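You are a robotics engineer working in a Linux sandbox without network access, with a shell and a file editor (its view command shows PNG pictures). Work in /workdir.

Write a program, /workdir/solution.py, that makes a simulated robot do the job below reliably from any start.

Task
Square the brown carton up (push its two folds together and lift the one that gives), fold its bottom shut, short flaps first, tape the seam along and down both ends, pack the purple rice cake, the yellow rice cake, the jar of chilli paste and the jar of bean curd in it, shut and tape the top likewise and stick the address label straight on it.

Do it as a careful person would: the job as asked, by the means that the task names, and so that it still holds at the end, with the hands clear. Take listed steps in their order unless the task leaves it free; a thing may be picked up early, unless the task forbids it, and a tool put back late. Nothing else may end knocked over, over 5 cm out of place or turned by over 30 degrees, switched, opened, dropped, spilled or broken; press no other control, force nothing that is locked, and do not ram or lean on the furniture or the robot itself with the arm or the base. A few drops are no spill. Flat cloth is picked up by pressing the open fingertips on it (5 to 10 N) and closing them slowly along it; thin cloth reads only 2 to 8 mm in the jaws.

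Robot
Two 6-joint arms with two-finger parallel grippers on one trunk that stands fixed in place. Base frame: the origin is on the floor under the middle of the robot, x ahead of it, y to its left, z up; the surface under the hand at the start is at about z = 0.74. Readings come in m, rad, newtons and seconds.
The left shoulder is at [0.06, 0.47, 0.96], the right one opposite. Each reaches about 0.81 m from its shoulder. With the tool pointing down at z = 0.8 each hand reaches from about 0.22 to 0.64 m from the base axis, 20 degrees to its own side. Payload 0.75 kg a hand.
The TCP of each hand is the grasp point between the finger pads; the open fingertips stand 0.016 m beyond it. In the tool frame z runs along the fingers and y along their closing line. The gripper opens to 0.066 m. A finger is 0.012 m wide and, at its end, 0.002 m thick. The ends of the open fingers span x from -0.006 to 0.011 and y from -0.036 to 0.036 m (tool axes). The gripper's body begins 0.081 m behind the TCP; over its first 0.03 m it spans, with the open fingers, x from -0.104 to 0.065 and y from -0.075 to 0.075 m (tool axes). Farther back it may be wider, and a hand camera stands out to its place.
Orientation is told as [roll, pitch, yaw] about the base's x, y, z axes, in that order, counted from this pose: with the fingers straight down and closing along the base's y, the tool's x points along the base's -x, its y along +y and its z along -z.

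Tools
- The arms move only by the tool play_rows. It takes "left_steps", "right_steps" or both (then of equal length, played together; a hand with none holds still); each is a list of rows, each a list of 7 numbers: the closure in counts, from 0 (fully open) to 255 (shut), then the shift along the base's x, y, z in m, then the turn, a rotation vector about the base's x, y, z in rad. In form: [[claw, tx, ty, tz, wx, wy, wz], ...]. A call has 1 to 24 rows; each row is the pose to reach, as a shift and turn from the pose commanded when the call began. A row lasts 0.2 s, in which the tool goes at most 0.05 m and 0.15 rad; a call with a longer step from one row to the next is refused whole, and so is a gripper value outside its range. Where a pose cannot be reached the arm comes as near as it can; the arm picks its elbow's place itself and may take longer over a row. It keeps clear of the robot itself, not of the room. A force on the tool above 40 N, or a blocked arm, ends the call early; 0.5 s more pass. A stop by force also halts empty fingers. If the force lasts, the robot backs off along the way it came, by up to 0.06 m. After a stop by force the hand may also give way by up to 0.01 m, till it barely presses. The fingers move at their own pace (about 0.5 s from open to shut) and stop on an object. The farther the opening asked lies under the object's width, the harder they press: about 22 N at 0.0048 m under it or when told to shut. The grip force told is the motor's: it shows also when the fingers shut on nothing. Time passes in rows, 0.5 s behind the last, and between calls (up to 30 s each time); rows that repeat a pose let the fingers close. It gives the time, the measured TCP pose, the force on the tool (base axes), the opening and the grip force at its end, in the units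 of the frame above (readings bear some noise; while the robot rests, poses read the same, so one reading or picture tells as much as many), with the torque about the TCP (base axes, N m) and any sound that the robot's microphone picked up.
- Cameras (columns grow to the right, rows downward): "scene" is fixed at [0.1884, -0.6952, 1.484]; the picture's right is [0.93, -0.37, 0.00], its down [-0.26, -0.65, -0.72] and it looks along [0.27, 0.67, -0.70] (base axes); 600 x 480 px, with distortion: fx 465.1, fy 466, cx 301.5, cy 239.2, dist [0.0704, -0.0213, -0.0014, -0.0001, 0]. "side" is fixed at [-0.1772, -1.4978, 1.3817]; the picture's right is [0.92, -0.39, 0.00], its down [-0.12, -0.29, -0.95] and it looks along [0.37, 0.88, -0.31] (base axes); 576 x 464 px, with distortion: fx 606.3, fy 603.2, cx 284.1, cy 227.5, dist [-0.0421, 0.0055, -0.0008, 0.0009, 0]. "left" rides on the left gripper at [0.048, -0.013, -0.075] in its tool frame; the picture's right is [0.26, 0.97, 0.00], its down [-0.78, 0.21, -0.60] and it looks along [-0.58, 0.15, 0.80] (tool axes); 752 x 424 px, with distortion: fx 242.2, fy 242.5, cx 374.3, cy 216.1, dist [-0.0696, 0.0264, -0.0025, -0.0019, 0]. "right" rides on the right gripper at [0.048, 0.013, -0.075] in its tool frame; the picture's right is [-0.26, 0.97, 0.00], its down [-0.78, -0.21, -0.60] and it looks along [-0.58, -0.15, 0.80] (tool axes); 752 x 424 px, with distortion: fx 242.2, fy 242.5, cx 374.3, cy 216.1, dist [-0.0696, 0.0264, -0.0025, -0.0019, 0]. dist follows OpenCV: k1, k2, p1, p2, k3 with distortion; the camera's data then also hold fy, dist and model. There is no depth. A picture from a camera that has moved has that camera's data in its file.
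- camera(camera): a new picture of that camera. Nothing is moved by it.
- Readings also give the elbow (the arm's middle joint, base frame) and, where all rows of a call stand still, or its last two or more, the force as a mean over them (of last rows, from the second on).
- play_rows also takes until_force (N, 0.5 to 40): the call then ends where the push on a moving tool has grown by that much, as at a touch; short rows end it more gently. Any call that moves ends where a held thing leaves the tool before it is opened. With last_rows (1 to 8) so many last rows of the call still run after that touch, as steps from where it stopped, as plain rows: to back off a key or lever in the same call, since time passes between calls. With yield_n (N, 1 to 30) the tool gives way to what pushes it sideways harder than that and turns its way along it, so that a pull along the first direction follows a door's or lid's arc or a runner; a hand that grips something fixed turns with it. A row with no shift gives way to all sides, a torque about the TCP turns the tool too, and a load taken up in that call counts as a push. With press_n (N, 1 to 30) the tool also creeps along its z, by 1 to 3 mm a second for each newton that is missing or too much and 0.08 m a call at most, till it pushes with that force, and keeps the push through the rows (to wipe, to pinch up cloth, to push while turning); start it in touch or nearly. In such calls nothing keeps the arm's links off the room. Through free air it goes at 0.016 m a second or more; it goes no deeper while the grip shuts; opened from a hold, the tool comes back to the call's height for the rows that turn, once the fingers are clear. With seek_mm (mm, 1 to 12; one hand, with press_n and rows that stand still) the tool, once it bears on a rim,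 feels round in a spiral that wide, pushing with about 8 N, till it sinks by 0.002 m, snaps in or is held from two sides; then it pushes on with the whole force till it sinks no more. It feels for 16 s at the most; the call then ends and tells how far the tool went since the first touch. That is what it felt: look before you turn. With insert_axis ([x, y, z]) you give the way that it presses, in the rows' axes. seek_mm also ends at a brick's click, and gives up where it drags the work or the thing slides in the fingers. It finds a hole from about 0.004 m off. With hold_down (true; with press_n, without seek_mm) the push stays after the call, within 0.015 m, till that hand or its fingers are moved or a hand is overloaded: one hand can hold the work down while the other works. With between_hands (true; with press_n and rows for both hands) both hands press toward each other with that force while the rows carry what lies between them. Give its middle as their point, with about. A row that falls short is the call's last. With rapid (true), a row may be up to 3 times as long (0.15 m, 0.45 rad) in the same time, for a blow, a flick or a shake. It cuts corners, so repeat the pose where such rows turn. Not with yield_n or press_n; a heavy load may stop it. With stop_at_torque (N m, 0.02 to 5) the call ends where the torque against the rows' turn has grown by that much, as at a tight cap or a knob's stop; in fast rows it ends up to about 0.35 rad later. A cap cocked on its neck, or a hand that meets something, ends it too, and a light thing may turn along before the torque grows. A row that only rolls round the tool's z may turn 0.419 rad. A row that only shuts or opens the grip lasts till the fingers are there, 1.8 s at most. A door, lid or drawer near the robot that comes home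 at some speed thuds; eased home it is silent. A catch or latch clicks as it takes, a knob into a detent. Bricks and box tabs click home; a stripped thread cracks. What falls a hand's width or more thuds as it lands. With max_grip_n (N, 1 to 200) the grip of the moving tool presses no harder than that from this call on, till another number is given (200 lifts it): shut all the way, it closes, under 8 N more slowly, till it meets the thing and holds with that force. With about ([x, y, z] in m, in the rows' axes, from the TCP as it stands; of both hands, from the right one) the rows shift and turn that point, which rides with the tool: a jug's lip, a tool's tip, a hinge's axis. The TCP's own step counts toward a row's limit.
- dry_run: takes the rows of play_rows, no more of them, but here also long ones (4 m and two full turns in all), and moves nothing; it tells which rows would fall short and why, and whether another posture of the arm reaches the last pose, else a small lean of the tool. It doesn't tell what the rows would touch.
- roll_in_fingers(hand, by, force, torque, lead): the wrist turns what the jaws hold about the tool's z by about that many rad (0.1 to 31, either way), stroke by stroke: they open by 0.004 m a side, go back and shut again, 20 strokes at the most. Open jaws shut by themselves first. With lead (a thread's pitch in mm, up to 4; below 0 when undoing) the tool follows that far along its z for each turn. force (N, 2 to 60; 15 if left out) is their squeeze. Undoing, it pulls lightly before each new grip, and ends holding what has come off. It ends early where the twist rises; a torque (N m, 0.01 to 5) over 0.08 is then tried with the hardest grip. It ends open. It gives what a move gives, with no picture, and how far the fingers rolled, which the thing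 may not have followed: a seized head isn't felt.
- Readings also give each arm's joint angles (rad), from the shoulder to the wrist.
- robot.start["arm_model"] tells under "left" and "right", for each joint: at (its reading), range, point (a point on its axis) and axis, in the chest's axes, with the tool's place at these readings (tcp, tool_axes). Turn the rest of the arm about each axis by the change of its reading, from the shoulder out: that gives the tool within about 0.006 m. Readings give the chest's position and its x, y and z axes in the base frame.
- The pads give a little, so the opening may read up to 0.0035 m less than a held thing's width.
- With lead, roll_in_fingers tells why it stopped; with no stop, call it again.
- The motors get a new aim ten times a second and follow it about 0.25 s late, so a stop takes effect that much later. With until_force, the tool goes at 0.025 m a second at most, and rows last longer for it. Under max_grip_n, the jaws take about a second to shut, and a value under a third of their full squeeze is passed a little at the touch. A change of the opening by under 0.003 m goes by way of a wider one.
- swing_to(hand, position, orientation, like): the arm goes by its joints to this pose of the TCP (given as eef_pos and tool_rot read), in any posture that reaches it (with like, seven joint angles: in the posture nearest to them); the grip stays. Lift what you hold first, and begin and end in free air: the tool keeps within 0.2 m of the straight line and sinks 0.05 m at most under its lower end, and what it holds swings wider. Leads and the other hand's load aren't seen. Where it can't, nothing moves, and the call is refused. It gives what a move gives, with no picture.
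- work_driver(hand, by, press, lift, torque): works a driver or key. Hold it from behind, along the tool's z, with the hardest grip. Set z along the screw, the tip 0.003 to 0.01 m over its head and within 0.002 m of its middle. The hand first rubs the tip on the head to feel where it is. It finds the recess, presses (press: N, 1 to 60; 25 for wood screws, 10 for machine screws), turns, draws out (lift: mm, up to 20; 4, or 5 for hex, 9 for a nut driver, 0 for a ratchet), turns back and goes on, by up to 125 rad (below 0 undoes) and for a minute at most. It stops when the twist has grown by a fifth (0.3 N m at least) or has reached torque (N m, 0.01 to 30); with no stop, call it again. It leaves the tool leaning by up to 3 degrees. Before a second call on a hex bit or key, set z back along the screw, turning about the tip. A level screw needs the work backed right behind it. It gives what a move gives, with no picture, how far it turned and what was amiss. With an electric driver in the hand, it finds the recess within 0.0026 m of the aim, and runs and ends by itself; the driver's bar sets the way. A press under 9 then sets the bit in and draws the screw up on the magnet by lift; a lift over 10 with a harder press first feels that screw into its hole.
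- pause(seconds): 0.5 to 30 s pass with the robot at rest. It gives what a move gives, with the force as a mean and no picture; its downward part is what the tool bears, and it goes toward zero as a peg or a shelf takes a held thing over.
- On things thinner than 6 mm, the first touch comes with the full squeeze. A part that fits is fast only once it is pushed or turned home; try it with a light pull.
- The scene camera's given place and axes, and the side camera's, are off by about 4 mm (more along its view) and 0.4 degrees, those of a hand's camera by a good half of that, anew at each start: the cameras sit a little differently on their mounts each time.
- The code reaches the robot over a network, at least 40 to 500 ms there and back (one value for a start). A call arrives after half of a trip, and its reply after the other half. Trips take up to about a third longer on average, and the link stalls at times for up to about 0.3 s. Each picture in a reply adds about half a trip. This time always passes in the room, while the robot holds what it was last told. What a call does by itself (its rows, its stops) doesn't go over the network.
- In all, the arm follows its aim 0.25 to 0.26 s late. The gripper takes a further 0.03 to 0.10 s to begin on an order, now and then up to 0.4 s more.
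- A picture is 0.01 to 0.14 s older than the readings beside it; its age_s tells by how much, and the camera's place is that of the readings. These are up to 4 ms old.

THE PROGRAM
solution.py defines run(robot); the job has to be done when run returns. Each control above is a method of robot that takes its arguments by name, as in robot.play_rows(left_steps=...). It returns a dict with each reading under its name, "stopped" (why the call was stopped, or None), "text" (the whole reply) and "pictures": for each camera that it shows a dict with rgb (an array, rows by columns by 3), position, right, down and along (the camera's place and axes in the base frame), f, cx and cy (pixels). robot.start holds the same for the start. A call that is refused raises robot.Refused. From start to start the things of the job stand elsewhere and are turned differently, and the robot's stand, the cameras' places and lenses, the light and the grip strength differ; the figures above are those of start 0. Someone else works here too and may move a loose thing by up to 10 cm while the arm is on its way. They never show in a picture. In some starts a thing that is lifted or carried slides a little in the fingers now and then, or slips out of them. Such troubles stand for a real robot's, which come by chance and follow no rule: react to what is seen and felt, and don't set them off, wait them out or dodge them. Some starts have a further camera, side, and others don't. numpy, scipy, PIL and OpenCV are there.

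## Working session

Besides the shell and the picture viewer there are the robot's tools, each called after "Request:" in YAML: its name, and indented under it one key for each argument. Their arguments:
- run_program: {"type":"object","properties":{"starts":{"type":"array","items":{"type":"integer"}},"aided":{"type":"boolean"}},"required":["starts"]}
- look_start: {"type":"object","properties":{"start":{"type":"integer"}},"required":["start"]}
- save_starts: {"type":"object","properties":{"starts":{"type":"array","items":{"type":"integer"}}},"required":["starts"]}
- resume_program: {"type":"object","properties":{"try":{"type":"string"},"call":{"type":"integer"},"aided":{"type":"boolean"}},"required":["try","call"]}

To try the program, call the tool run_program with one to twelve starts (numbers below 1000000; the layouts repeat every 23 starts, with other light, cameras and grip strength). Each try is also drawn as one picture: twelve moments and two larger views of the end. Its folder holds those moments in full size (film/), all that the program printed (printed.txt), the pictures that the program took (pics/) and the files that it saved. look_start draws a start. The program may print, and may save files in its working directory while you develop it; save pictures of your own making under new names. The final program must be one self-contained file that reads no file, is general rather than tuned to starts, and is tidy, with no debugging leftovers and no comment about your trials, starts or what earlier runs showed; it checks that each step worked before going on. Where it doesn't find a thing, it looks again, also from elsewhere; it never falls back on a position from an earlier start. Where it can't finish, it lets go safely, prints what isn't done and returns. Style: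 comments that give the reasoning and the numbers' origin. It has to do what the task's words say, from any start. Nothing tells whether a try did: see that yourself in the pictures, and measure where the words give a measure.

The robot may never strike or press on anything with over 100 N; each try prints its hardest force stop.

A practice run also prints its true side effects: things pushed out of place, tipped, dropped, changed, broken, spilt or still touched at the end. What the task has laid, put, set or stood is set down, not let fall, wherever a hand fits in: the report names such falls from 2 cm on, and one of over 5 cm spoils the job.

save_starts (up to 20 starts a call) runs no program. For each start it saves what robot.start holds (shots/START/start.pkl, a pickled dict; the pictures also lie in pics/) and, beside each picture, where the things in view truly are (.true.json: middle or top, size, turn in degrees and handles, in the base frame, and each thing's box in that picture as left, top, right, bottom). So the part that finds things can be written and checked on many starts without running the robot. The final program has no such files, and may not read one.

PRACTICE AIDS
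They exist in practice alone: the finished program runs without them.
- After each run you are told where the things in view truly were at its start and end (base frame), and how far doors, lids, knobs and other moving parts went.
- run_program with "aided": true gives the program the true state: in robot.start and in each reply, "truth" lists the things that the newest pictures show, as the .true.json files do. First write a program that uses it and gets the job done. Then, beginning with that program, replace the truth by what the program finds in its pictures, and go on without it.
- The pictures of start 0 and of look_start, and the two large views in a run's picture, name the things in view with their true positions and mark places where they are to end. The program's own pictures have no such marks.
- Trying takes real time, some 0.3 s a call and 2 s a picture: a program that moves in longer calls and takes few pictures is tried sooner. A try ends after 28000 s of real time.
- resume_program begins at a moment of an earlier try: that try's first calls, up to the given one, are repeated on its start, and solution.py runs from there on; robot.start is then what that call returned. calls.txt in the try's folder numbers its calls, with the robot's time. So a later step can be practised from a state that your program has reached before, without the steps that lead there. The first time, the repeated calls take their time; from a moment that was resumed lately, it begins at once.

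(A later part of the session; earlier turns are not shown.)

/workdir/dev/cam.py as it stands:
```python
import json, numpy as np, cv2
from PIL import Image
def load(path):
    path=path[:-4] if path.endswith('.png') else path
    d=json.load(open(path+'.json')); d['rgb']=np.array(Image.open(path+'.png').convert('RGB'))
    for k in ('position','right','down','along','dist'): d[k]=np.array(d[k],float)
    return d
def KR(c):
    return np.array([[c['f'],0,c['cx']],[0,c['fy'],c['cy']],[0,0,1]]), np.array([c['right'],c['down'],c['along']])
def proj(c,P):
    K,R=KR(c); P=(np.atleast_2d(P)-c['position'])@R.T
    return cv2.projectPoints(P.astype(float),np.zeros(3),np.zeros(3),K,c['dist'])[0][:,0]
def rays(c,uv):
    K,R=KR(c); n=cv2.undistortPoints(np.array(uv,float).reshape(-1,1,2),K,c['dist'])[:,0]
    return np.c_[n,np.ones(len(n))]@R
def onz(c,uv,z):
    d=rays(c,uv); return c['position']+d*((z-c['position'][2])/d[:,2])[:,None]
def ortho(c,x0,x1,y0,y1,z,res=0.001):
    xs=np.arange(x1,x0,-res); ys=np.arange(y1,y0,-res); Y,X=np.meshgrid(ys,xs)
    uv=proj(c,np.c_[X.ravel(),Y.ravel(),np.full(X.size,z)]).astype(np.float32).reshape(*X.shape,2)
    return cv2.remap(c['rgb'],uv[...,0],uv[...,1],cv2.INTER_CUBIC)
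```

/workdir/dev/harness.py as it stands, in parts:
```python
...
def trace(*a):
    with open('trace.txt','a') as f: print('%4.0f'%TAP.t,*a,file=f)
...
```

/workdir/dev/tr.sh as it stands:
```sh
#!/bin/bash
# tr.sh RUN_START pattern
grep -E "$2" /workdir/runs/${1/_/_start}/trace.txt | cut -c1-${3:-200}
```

```bash
cd /workdir && dev/tr.sh 084_26 'align|probe|true lay|lay_near|bare|gap' 200 | sed -n 1,50p; echo ======; dev/tr.sh 084_29 'align|probe|true lay|lay_far|bare|gap' 200 | sed -n 1,45p
```

```text
 413 gap -10 true carton off -4,-3,0
 422 align moved -2,3,12 left over -2,1,-3 true ('162,9,45', 6)
 426 align moved 0,-1,0 left over -3,4,-3 true ('163,3,32', 6)
 438    true lay_far_wall:165 ('91,15,28', array([ 3., -3.]), -22) w21.8 ('323,-147,881', 90) 
 442    true lay_top:174 ('83,-2,13', array([ 1., -0.]), 11) w21.9 ('323,-147,881', 90) 
 443    true lay_top:174 ('84,-4,13', array([3., 1.]), 11) w21.9 ('323,-147,881', 90) 
 443 alignR moved -4,-7,0 left over 4,1,-7 true ('84,-4,13', 11)
 453    true lay_top:181 ('64,-3,13', array([ 1., -1.]), 11) w21.9 ('323,-147,881', 90) 
 459    true lay_top:183 ('-75,-13,13', array([1., 1.]), 16) w21.9 ('324,-145,881', 90) 
 473 #288 lay_near_wall:195 r p293.9,-33.6,974.0 e-3,-2,-2 F0,0,-3 w22
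 475    true lay_near_wall:196 ('-62,-18,13', array([-2.,  1.]), 70) w22.6 ('323,-147,881', 90) 
 475 #290 lay_near_wall:196 r p296.8,-30.7,956.8 e0,1,6 F-1,1,7 w23
 476    true lay_near_wall:196 ('-63,-20,13', array([-3.,  1.]), 69) w22.6 ('322,-147,881', 90) 
 476 #292 lay_near_wall:196 r p295.3,-31.5,956.8 e-2,0,0 F1,0,2 w23
 476 probe
 476 (align:114) the gun does not show
 480 #295 lay_near_wall:198 r p232.5,6.0,928.7 e-4,1,1 F0,0,-3 w22
 482 #296 lay_near_wall:199 l p383.5,-86.8,957.4 e-4,-1,-3 F-3,4,0 w66
 485 #299 lay_near_wall:201 l p381.8,-88.5,939.6 e-5,-3,2 F3,-1,19 w66
 487    true lay_near_wall:202 ('-134,-14,-36', array([3., 4.]), 57) w23.1 ('323,-148,881', 90) 
 487 #301 lay_near_wall:202 r p244.3,-0.3,923.6 e-11,6,-4 F-10,10,-4 w23
 488    true lay_near_wall:202 ('-134,-15,-32', array([1., 4.]), 57) w23.1 ('323,-148,881', 90) 
 488 #303 lay_near_wall:202 r p244.0,-1.4,928.4 e0,-1,1 F-2,0,-5 w23
 492 #304 lay_near_wall:203 r p231.0,6.4,926.6 e-1,-1,-1 F-1,2,-2 w23
 494    true lay_near_wall:204 ('-133,-16,-64', array([0., 3.]), 57) w23.0 ('323,-148,881', 90) 
 494 #306 lay_near_wall:204 r p243.7,-0.1,895.1 e-1,0,2 F-9,6,-1 w23
 497    true lay_near_wall:205 ('-144,-19,-51', array([-1.,  2.]), 25) w23.0 ('323,-148,881', 90) 
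 497 #308 lay_near_wall:205 r p246.7,1.4,904.0 e2,2,9 F-7,8,1 w23
 501 #309 lay_near_wall:206 r p224.9,10.2,984.4 e2,-2,-3 F0,-5,-7 w22
 537 #322 bare_spots:234 l p276.3,2.6,935.1 e0,1,-2 F1,-3,1 w66 | r p481.1,-127.9,938.0 e3,-1,1 F-3,-2,-2 w66
 537 bare ['-110,2', '-90,2', '-70,2', '-50,2', '-30,2', '-10,2', '-122,-12', '-122,-30', '-122,-46']
 537 (tape_shut:264) the tape leaves a part of the seam bare
 600 align moved 1,1,13 left over -4,-2,-2 true ('163,12,44', 7)
 603 align moved 1,-3,0 left over -6,3,-2 true ('159,-1,34', 7)
 618    true lay_far_wall:165 ('90,11,24', array([ 5., -3.]), -23) w21.9 ('322,-140,881', 90) 
 623    true lay_top:174 ('81,-1,13', array([ 2., -1.]), 11) w22.2 ('323,-140,881', 90) 
 624    true lay_top:174 ('79,-1,14', array([ 1., -0.]), 11) w22.2 ('323,-140,881', 90) 
 624 alignR moved -7,-4,0 left over 2,2,-7 true ('79,-1,14', 11)
 634    true lay_top:181 ('64,0,13', array([ 2., -1.]), 11) w22.2 ('323,-140,881', 90) 
 640    true lay_top:183 ('-74,-4,13', array([ 0., -0.]), 16) w22.2 ('323,-139,881', 90) 
 654 #404 lay_near_wall:195 r p295.4,-27.5,973.1 e-2,-2,-3 F0,-1,-4 w22
 656    true lay_near_wall:196 ('-63,-12,12', array([-1.,  1.]), 69) w22.4 ('322,-141,881', 90) 
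 656 #406 lay_near_wall:196 r p298.4,-23.9,956.4 e1,2,5 F-1,1,6 w22
 657    true lay_near_wall:196 ('-64,-13,14', array([-1.,  1.]), 69) w22.4 ('322,-141,881', 90) 
 657 #408 lay_near_wall:196 r p295.9,-24.1,956.5 e-1,2,0 F1,-2,-1 w22
 657 probe
 657 (align:114) the gun does not show
 661 #411 lay_near_wall:198 r p236.9,12.1,927.4 e0,1,0 F-1,0,-2 w22
 663 #412 lay_near_wall:199 l p382.3,-81.3,958.9 e-4,-1,-1 F-4,4,-1 w66
 666 #415 lay_near_wall:201 l p381.2,-83.1,939.5 e-5,-2,2 F-1,1,16 w66
======
 497 gap -2 true carton off 0,1,0
 506 align moved -8,4,8 left over 0,-2,0 true ('153,10,44', 5)
 510 #314 lay_far_wall:160 r p514.7,-167.9,892.0 e1,-1,3 F1,0,-4 w22
 511 #315 lay_far_wall:160 r p513.1,-167.6,881.9 e-1,-1,-7 F9,2,-3 w22
 512 #316 lay_far_wall:160 r p514.6,-167.1,892.0 e1,0,3 F0,0,-6 w22
 513 #317 lay_far_wall:160 r p514.5,-166.3,887.7 e1,1,-1 F8,1,-2 w22
 514 #318 lay_far_wall:161 l p309.9,-38.0,944.1 e-3,-1,2 F-4,1,14 w65
 515 #319 lay_far_wall:162 r p494.0,-153.8,887.7 e-1,1,-1 F14,-3,-2 w23
 517 #320 lay_far_wall:164 r p493.6,-154.2,898.9 e0,0,-2 F8,-5,-7 w23
 518 #321 lay_far_wall:164 r p493.6,-154.2,916.9 e0,0,5 F1,-7,-6 w23
 519 #322 lay_far_wall:164 r p493.9,-154.0,920.6 e0,0,-2 F12,-4,-4 w23
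 520 #323 lay_far_wall:164 r p493.5,-153.4,932.1 e0,1,-2 F7,-4,-7 w23
 521    true lay_far_wall:165 ('90,6,28', array([-0., -2.]), -24) w22.1 ('336,-151,881', 90) 
 521 #325 lay_far_wall:165 r p469.2,-125.4,959.7 e-24,29,5 F3,2,-5 w22
 523 #326 lay_far_wall:166 r p496.6,-153.7,980.5 e3,1,4 F4,0,-4 w22 | l p310.1,-37.8,944.4 e-3,-1,2 F0,2,14 w66
 526    true lay_top:174 ('82,-8,14', array([-3.,  0.]), 8) w22.1 ('336,-151,881', 90) 
 527    true lay_top:174 ('84,-10,14', array([-2.,  1.]), 9) w22.1 ('336,-151,881', 90) 
 527 alignR moved -11,-8,0 left over 12,0,-4 true ('84,-10,14', 9)
 533    true lay_top:174 ('95,-2,13', array([-3., -1.]), 7) w22.1 ('336,-151,881', 90) 
 534    true lay_top:174 ('93,-3,13', array([-2., -1.]), 7) w22.1 ('336,-151,881', 90) 
 534 alignR moved 1,1,0 left over 7,-1,-4 true ('93,-4,13', 7)
 544    true lay_top:181 ('69,-10,13', array([-2.,  0.]), 9) w22.1 ('336,-151,881', 90) 
 551    true lay_top:183 ('-72,-8,13', array([-5.,  0.]), 13) w22.1 ('336,-151,881', 90) 
 567    true lay_near_wall:196 ('-68,-12,12', array([-5., -1.]), 63) w21.9 ('335,-153,881', 90) 
 568    true lay_near_wall:196 ('-69,-15,15', array([-5., -1.]), 63) w21.9 ('335,-153,881', 90) 
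 568 probe
 568 alignR moved 4,-17,0 left over 9,11,-5 true ('-70,-15,14', 62)
 580    true lay_near_wall:202 ('-134,-7,-26', array([-1., -0.]), 55) w22.9 ('337,-154,881', 90) 
 581    true lay_near_wall:202 ('-135,-7,-19', array([-2., -0.]), 55) w22.9 ('337,-154,881', 90) 
 588    true lay_near_wall:204 ('-132,-2,-53', array([-2., -1.]), 55) w23.1 ('337,-154,881', 90) 
 591    true lay_near_wall:205 ('-142,-5,-47', array([-2., -1.]), 24) w22.6 ('338,-153,881', 90) 
 631 #389 bare_spots:234 l p273.2,-17.6,936.1 e1,-1,-1 F1,-2,1 w66 | r p479.6,-145.9,936.2 e2,-5,-1 F-3,-1,-1 w66
 631 bare ['122,-12']
 631 (tape_shut:264) the tape leaves a part of the seam bare
 695 align moved -9,-1,5 left over 1,0,-1 true ('152,1,40', 5)
 698 #433 lay_far_wall:160 r p516.2,-164.3,889.3 e3,-4,0 F-6,-1,-6 w22
 699 #434 lay_far_wall:160 r p515.8,-160.0,889.4 e2,1,0 F-5,-1,-6 w22
 700 #435 lay_far_wall:161 l p305.3,-37.2,944.2 e-4,-1,2 F-4,3,14 w66
 702 #436 lay_far_wall:162 r p493.3,-146.6,885.6 e-2,3,-3 F8,-4,-6 w23
 703 #437 lay_far_wall:164 r p492.1,-147.4,897.7 e-1,0,-3 F8,-4,-7 w23
 704 #438 lay_far_wall:164 r p492.1,-147.4,911.7 e0,0,0 F2,-6,-7 w23
 705 #439 lay_far_wall:164 r p492.1,-146.8,918.1 e-1,1,-5 F9,-4,-6 w23
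 706 #440 lay_far_wall:164 r p491.8,-146.8,929.0 e-1,1,-5 F12,-3,-4 w23
 708    true lay_far_wall:165 ('91,10,30', array([-1., -3.]), -24) w21.5 ('337,-147,881', 90) 
 708 #442 lay_far_wall:165 r p470.5,-119.9,959.8 e-22,28,5 F4,1,-3 w22
```

```bash
cd /workdir && cat > dev/tapes.py <<'EOF'
"""per stroke: true roller at the stations and the result"""
import sys,glob,re
for d in sorted(sum([glob.glob('/workdir/runs/'+g) for g in sys.argv[1:]],[])):
    row=[]; 
    for l in open(d+'/trace.txt'):
        m=re.match(r" *(\d+) +true (lay_\w+):(\d+) \('([-\d,]+)', array\(\[(.*?)\]\), (-?\d+)\)",l)
        if m: row.append((m[2],int(m[3]),[int(x) for x in m[4].split(',')],[int(float(x)) for x in m[5].split(',')],int(m[6])))
        m=re.match(r" *(\d+) alignR moved (\S+) left over (\S+)",l)
        if m: row.append(('A',0,m[2],m[3],0))
        if 'probe' in l and len(l)<14: row.append(('P',0,0,0,0))
        if 'does not show' in l: row.append(('A',0,'x','x',0))
        m=re.match(r" *(\d+) bare (.*)",l)
        if m:
            s=''
            last={}
            for r in row:
                if r[0] not in 'AP': last[(r[0],r[1])]=r
            for r in row:
                if r[0]=='P': s+=' P'
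                elif r[0]=='A': s+=' A[%s]'%(r[3])
                elif last[(r[0],r[1])] is r: s+=' %s(%d,%d,%d r%d)'%(r[0][4],*r[2],r[3][1])
            print(d[-11:].replace('_start','_'),s,'=>',m[2].replace("'",'')); row=[]
EOF
python3 dev/tapes.py '084*'
```

```text
084_26  f(91,15,28 r-3) t(84,-4,13 r1) A[4,1,-7] t(64,-3,13 r-1) t(-75,-13,13 r1) n(-63,-20,13 r1) P A[x] n(-134,-15,-32 r4) n(-133,-16,-64 r3) n(-144,-19,-51 r2) => [-110,2, -90,2, -70,2, -50,2, -30,2, -10,2, -122,-12, -122,-30, -122,-46]
084_26  f(90,11,24 r-3) t(79,-1,14 r0) A[2,2,-7] t(64,0,13 r-1) t(-74,-4,13 r0) n(-64,-13,14 r1) P A[x] n(-134,-14,-31 r3) n(-134,-13,-66 r2) n(-145,-13,-51 r2) => [-122,-12, -122,-30, -122,-46]
084_26  f(89,16,30 r-5) t(79,3,14 r0) A[4,5,-8] t(63,2,13 r-1) t(-74,-6,13 r0) n(-66,-15,13 r2) P A[x] n(-134,-11,-23 r3) n(-135,-11,-59 r3) n(-142,-10,-48 r1) => []
084_26  f(122,10,13 r-6) t(88,-4,12 r1) A[-2,3,-8] t(56,-7,12 r1) t(-79,-5,11 r2) n(-66,-10,12 r1) P A[7,9,-9] n(-136,-14,-43 r3) n(-135,-15,-73 r3) n(-149,-8,-57 r1) => [-122,-12, -122,-30, -122,-46]
084_26  f(77,16,21 r-5) t(80,-3,12 r1) A[-3,-1,-8] t(59,-4,12 r0) t(-80,-4,12 r1) n(-68,-19,12 r1) P A[9,6,-7] n(-136,-12,-33 r3) n(-138,-13,-70 r3) n(-147,-7,-55 r1) => [-122,-12, -122,-30, -122,-46]
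084_26  f(84,16,27 r-7) t(82,-8,12 r1) A[-5,-1,-7] t(62,-6,12 r-1) t(-81,-6,12 r0) n(-71,-18,12 r1) P A[8,8,-11] n(-139,-14,-25 r3) n(-136,-15,-56 r3) n(-146,-15,-50 r2) => [-122,-12, -122,-30, -122,-46]
084_27  f(134,3,6 r0) t(90,1,13 r-1) A[0,1,-6] t(62,1,13 r-1) t(-83,3,14 r-1) n(-99,16,13 r-6) P A[9,9,1] n(-132,17,-15 r-6) n(-133,14,-54 r-5) n(-139,11,-48 r-1) => []
084_27  f(126,-4,7 r1) t(81,0,12 r-1) A[-2,3,-3] t(64,-3,11 r-1) t(-81,-1,12 r-2) n(-99,2,14 r-5) P A[14,0,3] n(-138,-2,-19 r-4) n(-138,3,-52 r-5) n(-146,2,-49 r-4) => [122,-30, 122,-46]
084_27  f(134,-8,-4 r1) t(79,1,12 r-1) A[-1,6,-8] t(61,2,12 r-1) t(-80,0,12 r-1) n(-96,4,12 r-5) P A[8,7,0] n(-138,6,-17 r-5) n(-137,6,-52 r-5) n(-144,6,-51 r-4) => []
084_29  f(90,6,28 r-2) A[12,0,-4] t(93,-3,13 r-1) A[7,-1,-4] t(69,-10,13 r0) t(-72,-8,13 r0) n(-69,-15,15 r-1) P A[9,11,-5] n(-135,-7,-19 r0) n(-132,-2,-53 r-1) n(-142,-5,-47 r-1) => [122,-12]
084_29  f(91,10,30 r-3) t(83,-7,13 r0) A[5,-1,-3] t(66,-7,14 r0) t(-73,-9,13 r1) n(-69,-14,14 r-1) P A[7,2,-2] n(-133,-6,-25 r0) n(-133,-5,-59 r0) n(-145,-6,-48 r0) => [122,-12, 122,-30]
084_29  f(85,5,31 r-3) t(80,-9,13 r0) A[8,-2,-4] t(66,-6,14 r0) t(-74,-8,13 r1) n(-71,-13,14 r-1) P A[7,7,-3] n(-132,-7,-23 r0) n(-134,-6,-57 r0) n(-141,-7,-47 r0) => [122,-12]
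084_30  f(133,-1,12 r-1) t(75,2,13 r0) A[0,-1,-2] t(58,-1,13 r0) t(-86,5,13 r0) n(-83,0,13 r0) P A[2,2,1] n(-134,-5,-50 r-6) n(-137,-10,-87 r-8) n(-158,-6,-51 r1) => [-122,-12]
084_30  f(85,7,25 r-3) t(74,1,13 r0) A[-2,2,-3] t(56,2,14 r0) t(-87,9,13 r0) n(-84,3,12 r0) P A[4,3,-1] n(-132,11,-39 r1) n(-131,9,-68 r1) n(-142,11,-52 r0) => []
084_30  f(69,3,27 r-1) t(70,-1,12 r-1) A[-2,2,-1] t(59,-4,11 r0) t(-84,-1,11 r0) n(-92,-3,10 r0) P A[-1,6,0] n(-138,0,-29 r-1) n(-138,-1,-63 r-3) n(-146,2,-49 r-2) => []
084_31  f(89,20,23 r-5) t(78,7,13 r0) A[4,0,-11] t(65,-3,13 r0) t(-81,1,13 r1) n(-74,-8,14 r2) P A[12,-9,-5] n(-132,5,-35 r2) n(-132,4,-71 r2) n(-147,8,-56 r0) => []
084_31  f(98,2,20 r-3) A[0,4,-4] t(88,-1,12 r0) A[0,2,-3] t(59,-3,11 r0) t(-90,-2,12 r1) n(-96,-12,11 r1) P A[7,-4,-11] n(-138,-5,-21 r1) n(-137,-7,-56 r1) n(-151,-5,-48 r1) => []
084_32  f(124,9,13 r-3) t(83,1,13 r0) A[13,4,-3] t(74,-4,13 r1) t(-69,-4,13 r1) n(-83,-2,13 r0) P A[x] n(-132,-2,-25 r0) n(-134,-3,-58 r-1) n(-140,0,-48 r0) => []
084_33  f(96,16,22 r-5) t(95,4,13 r-1) A[0,4,-3] t(58,2,14 r0) t(-77,4,13 r0) n(-77,2,12 r0) P A[13,-5,-4] n(-133,1,-33 r2) n(-132,3,-62 r2) n(-139,5,-49 r1) => []
084_33  f(75,12,28 r-1) t(71,-8,12 r1) A[-1,3,-5] t(59,-3,12 r0) t(-78,-2,11 r0) n(-83,-5,11 r0) P A[3,-14,-5] n(-135,-3,-22 r2) n(-136,-2,-50 r1) n(-147,-4,-51 r0) => []
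084_34  f(94,12,29 r-4) t(84,0,14 r0) A[2,1,-8] t(63,-5,13 r1) t(-75,-6,13 r2) n(-59,-8,14 r2) P A[17,6,-13] n(-133,-3,-36 r3) n(-131,-3,-69 r3) n(-139,0,-48 r1) => []
084_34  f(70,8,26 r-3) A[1,2,-8] t(87,-7,11 r0) A[1,2,-9] t(62,-3,12 r0) t(-74,-4,11 r1) n(-67,-9,12 r0) P A[50,20,-12] n(-138,-1,-33 r1) n(-138,-4,-65 r2) n(-147,-1,-51 r0) => []
```

```bash
cd /workdir && cat dev/show.py && ls runs/084_start29/pics | wc -l && ls runs/084_start29/pics | tail -12 && cat runs/084_start29/calls.txt | tail -8 | cut -c1-200
```

```text
#!/usr/bin/env python3
"""show.py RUN_START pattern [n0 n1] [-c classes]: montage of a run's pictures"""
import sys,glob,os; sys.path[:0]=['/workdir/dev']
from vis import *
import argparse
ap=argparse.ArgumentParser(); ap.add_argument('run'); ap.add_argument('n',nargs='*'); ap.add_argument('-c',type=int,default=3); ap.add_argument('-s',type=float,default=0.65); ap.add_argument('-k',action='store_true'); a=ap.parse_args()
d=glob.glob('/workdir/runs/%s'%a.run.replace('_','_start'))[0]; fs=sorted(glob.glob(d+'/pics/*.png'),key=lambda f:int(os.path.basename(f).split('_')[0]))
if not a.n: print(' '.join(os.path.basename(f)[:-4].replace('_left','l').replace('_right','r').replace('_scene','s') for f in fs)); sys.exit()
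sel=[]
for n in a.n:
    if ':' in n: sel+=fs[slice(*[int(x) if x else None for x in n.replace('m','-').split(':')])]
    else: sel+=[f for f in fs if int(os.path.basename(f).split('_')[0])==int(n)]
ims=[]
for f in sel:
    name=f.split('_')[-1]; first=[g for g in fs if g.endswith(name)][0]; v=run_view(f,colour_cast(cam.load(first)['rgb']))
    for k in (False,True)[:1+a.k]:
        im=np.ascontiguousarray(draw(v,classes=k)); cv2.putText(im,os.path.basename(f)[:-4],(4,18),0,0.6,(255,0,255),2); ims.append(im)
sheet(ims,a.c,a.s)
328
639_scene.json
639_scene.png
640_left.json
640_left.png
641_right.json
641_right.png
642_scene.json
642_scene.png
643_left.json
643_left.png
644_right.json
644_right.png
598 980.9 s camera
599 984.3 s play_rows
600 984.5 s camera
601 984.7 s camera
602 985.0 s camera
603 986.5 s camera
604 986.7 s camera
605 987.0 s camera
```

```bash
cd /workdir && cat dev/vis.py | head -40; python3 - <<'EOF'
from PIL import Image
a=Image.open('/workdir/runs/084_start29/pics/644_right.png'); b=Image.open('/workdir/runs/084_start29/pics/643_left.png')
im=Image.new('RGB',(752,848)); im.paste(a,(0,0)); im.paste(b,(0,424)); im.save('/workdir/pics/t.png')
EOF
```

```text
import sys,json,glob,pickle; sys.path[:0]=['/workdir/dev','/workdir/src']
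from sight import *; from truth import things,flat
import cam
from PIL import Image
np.set_printoptions(precision=3,suppress=True,linewidth=200)
PAL=np.array([[0,0,0],[255,255,255],[0,140,0],[150,100,50],[255,240,170],[255,120,0],[255,255,0],[255,0,0],[160,0,200],[0,255,200]],np.uint8)
def start_views(s):
    st=pickle.load(open('/workdir/shots/%d/start.pkl'%s,'rb')); V={}
    for k,p in st['pictures'].items(): V[k]=View(p,colour_cast(p['rgb']),Arm(k,st) if k in('left','right') else None)
    return V
def run_view(path,cast=None):
    p=cam.load(path); name=path.split('_')[-1].split('.')[0]; arm=None
    if name in('left','right'):
        st=pickle.load(open('/workdir/shots/0/start.pkl','rb')); arm=ARMS.setdefault(name,Arm(name,st)); c=st['pictures'][name]
        A0=np.array([c['right'],c['down'],c['along']]); a0=Arm(name,st); A=np.array([p['right'],p['down'],p['along']])
        arm.R=A.T@A0@a0.R; arm.p=p['position']+A.T@A0@(a0.p-c['position'])
    return View(p,colour_cast(p['rgb']) if cast is None else cast,arm)
ARMS={}
def draw(view,parts=None,outline=None,classes=False,error=None):
    im=PAL[view.colour] if classes else (255*(view.rgb/255)**0.75).astype(np.uint8)
    if parts is not None:
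        m=(view if error is None else view.corrected(error)).silhouette(parts); im[m&~grow(m,-1)]=(0,255,255)
    if outline is not None:
        for (x,y),s in zip(*outline[1:3]): im[y,x]=(255,0,255) if s else (0,0,255)
    return im
def sheet(ims,c=3,s=1,o='/workdir/pics/t.png'):
    ims=[cv2.resize(i,None,fx=s,fy=s,interpolation=cv2.INTER_AREA if s<1 else cv2.INTER_NEAREST) for i in ims]
    h=max(i.shape[0] for i in ims); w=max(i.shape[1] for i in ims); r=-(-len(ims)//c); W=np.zeros((h*r,w*c,3),np.uint8)
    for k,i in enumerate(ims): W[k//c*h:k//c*h+i.shape[0],k%c*w:k%c*w+i.shape[1]]=i
    Image.fromarray(W).save(o); print(W.shape)
```

View /workdir/pics/t.png

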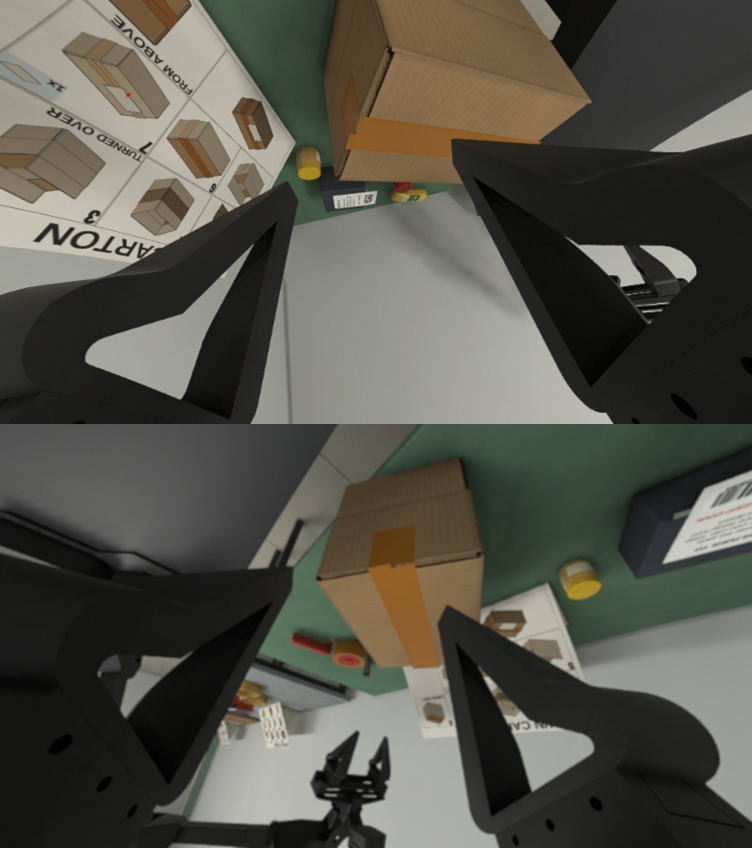

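```bash
cd /workdir && cat src/square.py; dev/tr.sh 084_28 'square|overbend|raise|open|carton|FAILED' 170 | sed -n 1,60p
```

```text
from goods import *

# ---------------------------------------------------------------- squaring the carton up


def see_flat(w):
    if not w.find(w.flat, w.stand_back(w.flat.place.centre * vec(0, 1, 1) + X * max(w.flat.place.centre[0], 0.36)), 0.2):
        raise Failed("the flat carton is not to be seen")


def slide_flat(w):
    """Slide the flat carton to its place under both hands' fingertips, which grip better than the table."""
    goal, gun = w.plan.flat, gun_shape(w.gun.place)

    def room_for_hands(place):
        return min(w.room.room_for(arm, [arm.eased(way)], [w.flat.name]) for arm, way in beside_the_folds(w, place).items())

    for _ in range(4):
        start = w.flat.place
        if start.near(goal, 0.012, 4) and room_for_hands(start) > min(room_for_hands(goal) - 0.005, 0.006):
            return
        v = np.clip(0.43 - (start.centre[0] + goal.centre[0]) / 2, -0.09, 0.09)

        def fingers(place, height=0.0, force=0.0):
            return {arm: Way(place.at(-apart * arm.side, v, 0.011 + height), frame(lean(unit(place.v + place.u * arm.side), 20), -place.v),
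                             FINGERTIP, -Z * force, 0.03) for arm in w.arms}

        for apart in (0.165, 0.14, 0.115):
            if all(w.room.room_for(arm, [arm.eased(way)], [w.flat.name]) > 0.012 for arm, way in fingers(start).items()):
                break
        # Sideways first or last, whichever keeps farther from the gun.
        corner = max((start.toward(goal, 0.5), Place(start.centre[0], *goal.values[1:]), Place(*start.values[:1], goal.centre[1], start.yaw)),
                     key=lambda place: min(separation(flat_shape(place.toward(end, t)), gun) for end in (start, goal) for t in (0, 0.5, 0.9)))
        w.travel(fingers(start, 0.06))
        w.go(fingers(start, 0.01))
        sunk = w.bear(fingers(start, 0.004, 6), 0.02)
        w.move([{arm: way.moved(-Z * (sunk[arm] + 0.002)) for arm, way in fingers(place, 0.004, 6).items()} for place in (corner, goal)],
               step=0.012, swing=0.03)
        w.go({arm: Way(arm.point(FINGERTIP) + Z * 0.05, arm.goal.R, FINGERTIP) for arm in w.arms})
        w.note(w.flat, goal)
        see_flat(w)
    if not w.flat.place.near(goal, 0.015, 5):
        raise Failed("the flat carton would not slide to its place")


def at_the_foot(w, heel, angle, force=0.0):
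    """The left fingertips as a stop for the left wall's foot; the hand leans away as the wall rises."""
    u, tilt = w.tube[0].u, np.interp(angle, [36, 80], [6, 50])
    return Way(heel + u * 0.012 * (1 - cos_sin(tilt)[0]), frame(lean(u, tilt), -u), HEEL, u * force, 0.03)


def part_the_layers(w, rise):
    """Squeeze the two folds and lift the right one, which gives.

    The layers part only if a fingertip's corner bears on the crease itself, `rise` above the table."""
    left, right = w.arms
    for _ in range(3):
        planned = w.flat.place
        w.travel(beside_the_folds(w, planned, 0.1))
        if w.find(w.flat, w.look(*w.arms), 0.2) and w.flat.place.near(planned, 0.015, 4):
            break
        slide_flat(w)
    flat = w.flat.place
    u, ready = flat.u, beside_the_folds(w, flat)
    axes = {arm: way.R for arm, way in ready.items()}
    w.go(beside_the_folds(w, flat, 0.01), within=0.003)
    w.bear({arm: way.moved(push=-Z * 9) for arm, way in ready.items()}, 0.014)
    near, far = left.point(TOE) + u * 0.013, right.point(TOE) - u * 0.013 + Z * rise
    w.move({left: Way(near, axes[left], TOE, -Z * 4), right: Way(far, axes[right], TOE)}, step=0.005)
    w.go({right: right.goal}, within=0.0012)

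    def squeeze(force, lift):
        return {left: Way(near, axes[left], TOE, u * force - Z * 4),
                right: Way(far + Z * lift - u * lift ** 2 / 0.45, axes[right], TOE, -u * force)}

    # The hands follow their push until the folds stop them.
    for _ in range(5):
        w.move(squeeze(7, 0), step=0.004, hold=1)
        closed = (left.point(TOE) - near) @ u, (right.point(TOE) - far) @ u
        near, far = near + u * closed[0], far + u * closed[1]
        span = np.linalg.norm(right.point(TOE) - left.point(TOE))
        if closed[0] - closed[1] < 0.004 and span < FLAT[0] + 0.01 and right.force @ u > 4 or span < FLAT[0] - 0.03:
            break
    for force, lift in ((9, 0.02), (14, 0.035), (19, 0.045), (14, 0.06)):
        w.move(squeeze(force, lift), step=0.01)
    # With the fold 0.06 m up, a carton that has opened is 0.007 m shorter than one that only tilts.
    if not 0.003 < span - np.linalg.norm(right.point(TOE) - left.point(TOE)) < 0.02:
        w.move([squeeze(7, 0.02), squeeze(0, 0)], step=0.01)
        raise Failed("the carton's layers did not part")
    w.tube = Place(*(far - u * (WIDTH + LENGTH / 2))[:2], flat.yaw), 22


def fold_at(place, angle):
    """The upper right fold of the carton on its side."""
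    c, s = cos_sin(angle)
    return place.at(LENGTH / 2 + WIDTH * c, 0, WIDTH * s + BOARD)


def in_the_crease(place, angle, force=0.0):
    """The corners of the right fingertips in the groove of the upper right fold."""
    c, s = cos_sin(angle)
    u = place.u
    return Way(fold_at(place, angle) - Z * 0.002, frame(lean(-u, 15), u), TOE, ((Z * c - u * s) * 0.5 - (u * c + Z * s)) * force, 0.03)


def astride_the_fold(place, angle, force=0.0, down=0.0, above=0.007):
    """The open right hand with one finger behind the right wall, to push it, and the other over the top."""
    u, tilt = place.u, np.interp(angle, [90, 135], [25, 3])
    inside = np.interp(angle, [65, 90], [0.073, 0.06])
    return Way(fold_at(place, angle) - u * inside + Z * above, frame(lean(-u, tilt), -place.v), vec(0, FULL_OPENING / 2, 0.016),
               (Z * cos_sin(angle)[0] * 0.5 - u) * force - Z * down, FULL_OPENING)


def take_hold(w):
    """Put the hands to a carton that stands part of the way open."""
    (place, angle), (left, right) = w.tube, w.arms

    def beside(out, up):
        return {left: at_the_foot(w, place.at(-LENGTH / 2 - 0.01 - out, 0, up), angle),
                right: astride_the_fold(place, angle).moved(place.u * out + Z * up)}

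    w.travel(beside(0.02, 0.07))
    w.go(beside(0.018, 0.008), within=0.003)
    w.bear({left: beside(0.015, 0)[left].moved(push=-Z * 9)}, 0.025)
    w.move({left: left.goal.moved(place.u * 0.015, push=-Z * 3), right: astride_the_fold(place, angle, 2)}, step=0.005)


def raise_the_walls(w, right_hand, last):
    """Swing the right fold up about the crease below it, while the left fingers keep the carton from leaving.

    They also push the carton along, so that the left hand has room to lean back."""
    (start, first), (left, right) = w.tube, w.arms
    u = start.u
    heel = left.point(HEEL) + Z * 0.0025 - at_the_foot(w, np.zeros(3), first).at
    slide = max((w.plan.squared.centre - start.centre) @ u, 0.005)
    for count, angle in enumerate(np.linspace(min(first + 6, last), last, 8)):
        slid = slide * min(count / 3, 1)
        w.tube = start.moved(u=slid), angle
        if not w.move({left: at_the_foot(w, heel + u * slid, angle, 4), right: right_hand(*w.tube, np.interp(angle, [28, 45], [5, 3]))}, step=0.01):
            raise Failed("the carton jammed as it was raised")


def leave_the_foot(w):
    u, clear = w.tube[0].u, w.left.goal.moved(push=Z * 0)
    w.go({w.left: [clear.moved(Z * 0.015 - u * 0.01), clear.moved(Z * 0.08 - u * 0.05),
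                   Way(clear.at + Z * 0.17 - u * 0.19, frame(lean(u, 40), -u), HEEL)]})


def open_up(w):
    """Raise the walls once and let them back: they stay far enough open for a better hold."""
    raise_the_walls(w, in_the_crease, 80)
    w.robot.pause(seconds=2)
    place = w.tube[0]
    w.move({w.right: [in_the_crease(place, angle, 1) for angle in (70, 60, 50, 40, 32)]}, step=0.015)
    w.go({w.right: w.right.goal.moved(place.u * 0.025 + Z * 0.04, push=Z * 0)})
    leave_the_foot(w)
    w.tube = place, 32


def overbend(w):
    """Push the walls on to where their creases stop, at 135 degrees: held there, they spring back to square.

    The right hand presses on the top, so that friction holds the carton when the left hand has to leave."""
    right = w.right
    raise_the_walls(w, astride_the_fold, 90)
    place = w.tube[0].moved(u=-right.behind() @ w.tube[0].u)

    def on_the_top(angle, down=0.0, drive=0.0):
        return astride_the_fold(place, angle, drive, down, height)

    height = 0.0
    height = -w.bear({right: on_the_top(92, 10, 1.5)}, 0.03)[right] - 0.002
    w.move({right: on_the_top(93, 13, 2)})
    leave_the_foot(w)
    w.move({right: [on_the_top(*stage) for stage in ((100, 13, 1.5), (110, 11, 1), (120, 9, 1), (128, 7, 1), (133, 7, 0.5))]}, step=0.01)
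    w.bear({right: on_the_top(134, 8)}, 0.03)
    w.robot.pause(seconds=8)
    place = place.moved(u=-right.behind() @ place.u)
    w.move({right: [on_the_top(angle, 4) for angle in (125, 115, 105, 95, 89)]}, step=0.01)
    w.go({right: on_the_top(89).moved(Z * 0.045 + place.u * 0.015)})
    w.tube = place, 90


def see_tube(w, views=None):
    """Measure the place and the walls' angle of the carton on its side."""
    place, angle = w.tube
    w.room.put("carton", tube_shape(place, angle))
    views = views or w.stand_back(place.at(z=0.1))
    fit = w.fit_carton(views, lambda x, y, yaw, angle: tube_shape(Place(x, y, yaw), angle),
                       [(*place.values, guess) for guess in (angle, 55, 20)], (0.02, 0.02, 5, 10))
    w.tube = Place(*fit.values[:3]), fit.values[3]
    return w.tube


def square_up(w):
    rises = itertools.cycle((0.0035, 0.002, 0.005, 0.003))
    for _ in range(7):
        if w.tube and see_tube(w)[1] > 78:
            return
        if w.tube and w.tube[1] > 10:
            take_hold(w)
            overbend(w)
            continue
        if w.tube:
            w.note(w.flat, w.tube[0].moved(u=WIDTH / 2))
            w.room.drop("carton")
            w.tube = None
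        slide_flat(w)
        try:
            part_the_layers(w, next(rises))
        except Failed:
            w.withdraw()
            see_flat(w)
            continue
        w.note(w.flat, None)
        open_up(w)
    raise Failed("the carton does not stay square")


def push_tube_away(w):
    """Push the carton on its side away from the arms' plate, with both hands' fingertips at the edge of its upper flap."""
    start = w.tube[0]
    end = Place(w.plan.squared.centre[0], start.centre[1], -90)

    def behind(place, back=0.0, up=0.0):
        return {arm: Way(place.at(-arm.side * 0.08, -FLAT[1] / 2 - 0.004 - back, WIDTH - 0.01 + up),
                         frame(lean(place.u * arm.side, 15), -place.v), FINGERTIP, gap=0.0) for arm in w.arms}

    w.travel(behind(start, 0.015, 0.05))
    w.go([behind(start, 0.015), behind(start), behind(start.toward(end, 0.5)), behind(end), behind(end, 0.015), behind(end, 0.015, 0.05)], step=0.008)
    w.tube = end, w.tube[1]
    see_tube(w)


def stand_on_its_top(w):
    """Lift the carton by both short bottom flaps; it swings down and is set on its top flaps."""
    end, grip = w.plan.standing, -0.119

    def pinch(place, v, height, turned=0.0, gap=None, back=0.0):
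        """The left wrist can follow less than half of the carton's turn."""
        return {arm: Way(place.at(-arm.side * LENGTH / 2, v, height) - R[:, 2] * back, R, gap=gap)
                for arm, part in zip(w.arms, (0.44, 1)) for R in [turn(place.u, -turned * part) @ frame(lean(place.v, 48), -place.v)]}

    for _ in range(3):
        # The hands' cameras stand out 0.095 m behind the pinch and have to stay in front of the arms' plate;
        # so the fingers also come in high.
        if min(way.p[0] for way in pinch(w.tube[0], grip, 0).values()) < SLAB[:, 0].max() + 0.1:
            push_tube_away(w)
        place, angle = w.tube
        start = place.moved(u=0.1 / np.tan(np.radians(angle)))
        w.travel(pinch(start, -0.14, 0.2, 0, 0.05, 0.04))
        w.go([pinch(start, grip, 0.126, back=0.045), pinch(start, grip, 0.126), pinch(start, grip, 0.095)], within=0.002)
        # The right hand turns the carton; the left grip is so light that its flap turns between the pads.
        w.move(pinch(start, grip, 0.095, gap=0.0), hold=5, max_grip_n=2)
        w.grip(w.right, 0.0, max_grip_n=15)
        # The turn keeps just behind what the rise allows, so the far end skims the table.
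        w.move([pinch(start.toward(end, t), grip * (1 - t), height, turned) for t, height, turned in
                ((0.1, 0.15, 10), (0.3, 0.22, 28), (0.6, 0.27, 52), (0.85, 0.29, 70), (1, 0.29, 84))], step=0.02)
        w.grip(w.right, 0.0, max_grip_n=2)
        standing = HEIGHT / 2 + FLAP + 0.0055 - grip
        w.move(pinch(end, 0, standing, 84), step=0.01)
        w.move(pinch(end, 0, standing, 84, 0.03), hold=2, max_grip_n=200)
        w.go(pinch(end, 0, standing, 70, back=0.05))
        w.carton = Carton(end, UPSIDE_DOWN)
        w.expect()
        views = w.stand_back(w.carton.at())
        try:
            w.see_carton(views)
            return
        except Failed:
            see_tube(w, views)
    raise Failed("the carton could not be stood on its top")
   6 find flat carton [  0.48  -0.11 -91.  ]  952/0.96
 127 find flat carton [  0.45  -0.13 -90.06]  348/0.99
 132 find flat carton [  0.45  -0.14 -89.5 ] err -4,3,1 366/0.92
 149 #73 raise_the_walls:139 l p442.8,87.3,742.2 e-1,2,-1 F-2,6,-2 w30 | r p447.7,-318.5,824.2 e2,0,3 F0,-6,-2 w30
 151 #74 raise_the_walls:139 l p445.6,67.8,741.0 e2,6,-2 F-4,9,0 w30 | r p448.4,-331.1,842.8 e3,0,3 F1,-4,-1 w30
 152 #75 raise_the_walls:139 l p446.2,43.7,740.8 e2,6,-2 F-1,6,2 w30 | r p447.0,-340.1,858.6 e1,1,2 F1,-2,-1 w30
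 154 #76 raise_the_walls:139 l p446.8,17.7,741.6 e3,4,-2 F2,4,-1 w30 | r p446.6,-348.0,873.4 e1,1,1 F1,-2,-1 w30
 155 #77 raise_the_walls:139 l p445.9,14.8,741.9 e2,2,-1 F4,3,1 w30 | r p447.4,-332.3,886.2 e2,-2,1 F-1,-2,-2 w30
 156 #78 raise_the_walls:139 l p445.4,12.6,743.7 e1,1,0 F2,2,1 w30 | r p445.7,-312.2,896.2 e0,-1,0 F0,-3,-1 w30
 158 #79 raise_the_walls:139 l p445.6,10.0,746.3 e1,-1,3 F1,2,1 w30 | r p445.7,-291.3,905.4 e0,0,2 F-2,-3,0 w30
 159 #80 raise_the_walls:139 l p446.9,8.1,748.9 e3,-2,6 F0,5,5 w30 | r p446.2,-272.1,910.4 e1,-3,1 F-2,-4,2 w30
 165 #82 open_up:154 r p444.4,-381.0,833.4 e-2,3,2 F0,-1,1 w30
 166 #83 open_up:155 r p446.4,-411.1,871.7 e0,-2,0 F0,1,-2 w30
 172 carton [ 0.448 -0.108] [-89.  25.] 295/0.97 true u8 v1 yaw-0 tilt0 bbf=0 btf=0 bw=155 fbf=0 lbf=0 ltf=0 lw=25 rbf=0 rw=25
 184 #93 raise_the_walls:139 l p451.9,28.6,740.8 e-2,-4,-3 F4,-4,-1 w30 | r p450.6,-289.3,841.0 e-1,11,2 F0,0,-2 w66
 185 #94 raise_the_walls:139 l p446.3,20.8,740.7 e-8,-7,-3 F4,-4,-2 w30 | r p449.8,-281.3,860.2 e-2,8,1 F0,-1,-2 w66
 187 #95 raise_the_walls:139 l p443.9,15.4,740.9 e-10,-9,-2 F4,-4,-2 w30 | r p448.8,-270.2,877.4 e-2,6,0 F0,-1,-2 w66
 188 #96 raise_the_walls:139 l p445.2,10.8,741.9 e-9,-9,-1 F4,-4,-3 w30 | r p449.0,-254.5,892.3 e-2,6,0 F-1,-1,-1 w66
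 190 #97 raise_the_walls:139 l p444.6,7.9,743.5 e-9,-11,0 F4,-4,-1 w30 | r p447.2,-232.2,904.3 e-3,7,0 F0,0,-2 w66
 191 #98 raise_the_walls:139 l p447.3,8.0,746.3 e-7,-9,3 F2,0,0 w30 | r p446.2,-213.9,913.2 e-4,6,0 F0,-2,-2 w66
 193 #99 raise_the_walls:139 l p446.2,6.5,748.9 e-8,-10,6 F1,1,4 w30 | r p446.0,-193.1,918.7 e-4,7,0 F-3,-1,0 w66
 194 #100 raise_the_walls:139 l p446.2,6.5,748.8 e-8,-10,6 F1,1,4 w30 | r p446.8,-172.5,921.6 e-3,7,1 F-2,-2,0 w66
 196 #101 overbend:172 r p443.8,-168.4,899.1 e-5,-2,-14 F-3,-2,0 w66
 197 #102 overbend:172 r p441.8,-167.2,884.4 e-7,-3,-15 F0,0,1 w66
 198 #103 overbend:172 r p441.7,-164.6,870.6 e-7,-2,-15 F1,0,1 w66
 198 (overbend:172) a hand finds nothing to bear on
 198 FAILED in square  square:202 square:172
 213 carton [ 0.446 -0.114] [-88.  17.] 278/0.96 true u8 v1 yaw-1 tilt0 bbf=0 btf=0 bw=163 fbf=0 lbf=0 ltf=0 lw=17 rbf=0 rw=17
 224 #119 raise_the_walls:139 l p444.5,22.3,740.6 e-3,-4,-3 F4,-5,-1 w30 | r p450.0,-306.2,819.9 e-2,11,3 F1,0,-2 w66
 226 #120 raise_the_walls:139 l p440.7,18.2,741.0 e-7,-6,-2 F-2,3,0 w30 | r p449.4,-296.1,843.6 e-2,10,1 F-1,-1,-2 w66
 227 #121 raise_the_walls:139 l p439.6,13.8,740.6 e-8,-8,-3 F3,-5,-1 w30 | r p450.0,-283.0,864.4 e-1,8,0 F0,0,-2 w66
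 228 #122 raise_the_walls:139 l p440.5,10.7,741.1 e-8,-9,-2 F4,-4,-2 w30 | r p448.3,-266.0,883.6 e-2,6,0 F0,-1,-2 w66
 230 #123 raise_the_walls:139 l p438.6,9.1,742.4 e-10,-10,-1 F3,-2,-2 w30 | r p447.0,-241.7,899.4 e-3,7,0 F0,-1,-1 w66
 232 #124 raise_the_walls:139 l p439.6,7.2,745.6 e-9,-10,2 F3,-3,-1 w30 | r p445.9,-219.6,910.8 e-3,6,0 F0,-1,-3 w66
 233 #125 raise_the_walls:139 l p440.8,7.1,749.1 e-7,-9,6 F1,0,3 w30 | r p444.9,-195.4,918.5 e-4,8,0 F-4,-1,0 w66
 234 #126 raise_the_walls:139 l p440.9,7.0,749.1 e-7,-9,6 F-1,1,4 w30 | r p443.8,-172.8,920.8 e-4,7,0 F-3,-1,-1 w66
 236 #127 overbend:172 r p441.7,-169.4,898.4 e-6,-3,-15 F-2,-2,-1 w66
 237 #128 overbend:172 r p440.0,-167.2,883.5 e-7,-3,-16 F0,-1,1 w66
 239 #129 overbend:172 r p439.1,-164.8,869.1 e-8,-2,-15 F1,0,1 w66
 239 (overbend:172) a hand finds nothing to bear on
 239 FAILED in square  square:202 square:172
 253 carton [ 0.446 -0.116] [-89.   9.] 277/0.94 true u7 v2 yaw-0 tilt0 bbf=0 btf=0 bw=172 fbf=0 lbf=0 ltf=0 lw=8 rbf=0 rw=8
 268 find flat carton [  0.45  -0.13 -90.42] err 0,11,-0 343/0.98
 273 find flat carton [  0.45  -0.14 -89.81] err -4,3,0 367/0.91
 295 #168 raise_the_walls:139 l p441.8,88.4,740.7 e-1,1,-3 F4,-1,-1 w30 | r p444.0,-314.9,824.2 e1,2,3 F1,-4,0 w30
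 296 #169 raise_the_walls:139 l p442.0,65.6,742.3 e-1,3,-1 F-4,9,0 w30 | r p442.3,-325.7,842.5 e-1,4,2 F0,-4,0 w30
 298 #170 raise_the_walls:139 l p442.0,39.6,741.8 e-1,1,-2 F0,3,1 w30 | r p441.7,-337.0,859.0 e-1,3,2 F-1,-2,-2 w30
 299 #171 raise_the_walls:139 l p441.3,13.7,742.7 e-2,0,-1 F1,2,0 w30 | r p441.8,-346.5,872.9 e-1,2,1 F0,-2,-1 w30
 300 #172 raise_the_walls:139 l p439.4,10.8,741.7 e-3,-2,-2 F3,1,0 w30 | r p442.2,-330.0,885.0 e-1,1,0 F0,-2,-1 w30
 302 #173 raise_the_walls:139 l p439.4,9.1,743.5 e-3,-3,0 F2,0,0 w30 | r p442.6,-311.8,895.1 e-1,0,-1 F0,-3,-1 w30
 303 #174 raise_the_walls:139 l p440.3,7.4,746.1 e-2,-4,3 F3,0,3 w30 | r p442.1,-292.6,903.0 e-1,-2,-1 F-4,-3,0 w30
 305 #175 raise_the_walls:139 l p441.1,6.2,749.0 e-2,-4,6 F0,5,4 w30 | r p441.5,-270.5,907.5 e-1,-1,-1 F-3,-4,1 w30
 310 #177 open_up:154 r p442.1,-381.1,831.1 e-1,3,0 F1,0,2 w30
 312 #178 open_up:155 r p443.2,-411.3,872.2 e0,-2,1 F0,0,-2 w30
 318 carton [ 0.446 -0.109] [-88.  28.] 295/0.98 true u7 v0 yaw0 tilt0 bbf=0 btf=0 bw=152 fbf=0 lbf=-0 ltf=0 lw=28 rbf=0 rw=28
 328 #188 raise_the_walls:139 l p445.7,27.9,740.8 e-2,-4,-2 F4,-5,-2 w30 | r p450.1,-286.4,846.4 e-2,10,1 F-1,0,-2 w66
 330 #189 raise_the_walls:139 l p439.0,20.4,741.0 e-9,-7,-2 F3,-4,-2 w30 | r p450.2,-277.9,863.7 e-2,8,-1 F1,-1,-2 w66
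 332 #190 raise_the_walls:139 l p439.3,16.0,741.1 e-9,-8,-2 F3,-3,-2 w30 | r p449.7,-265.9,880.8 e-2,6,0 F1,0,-2 w66
 333 #191 raise_the_walls:139 l p439.4,11.6,742.1 e-9,-8,-1 F4,-3,-2 w30 | r p449.7,-249.8,895.7 e-1,7,1 F0,-1,-2 w66
 334 #192 raise_the_walls:139 l p439.2,8.7,743.6 e-9,-10,1 F2,-2,-1 w30 | r p447.9,-229.2,906.4 e-2,7,1 F0,0,-2 w66
```

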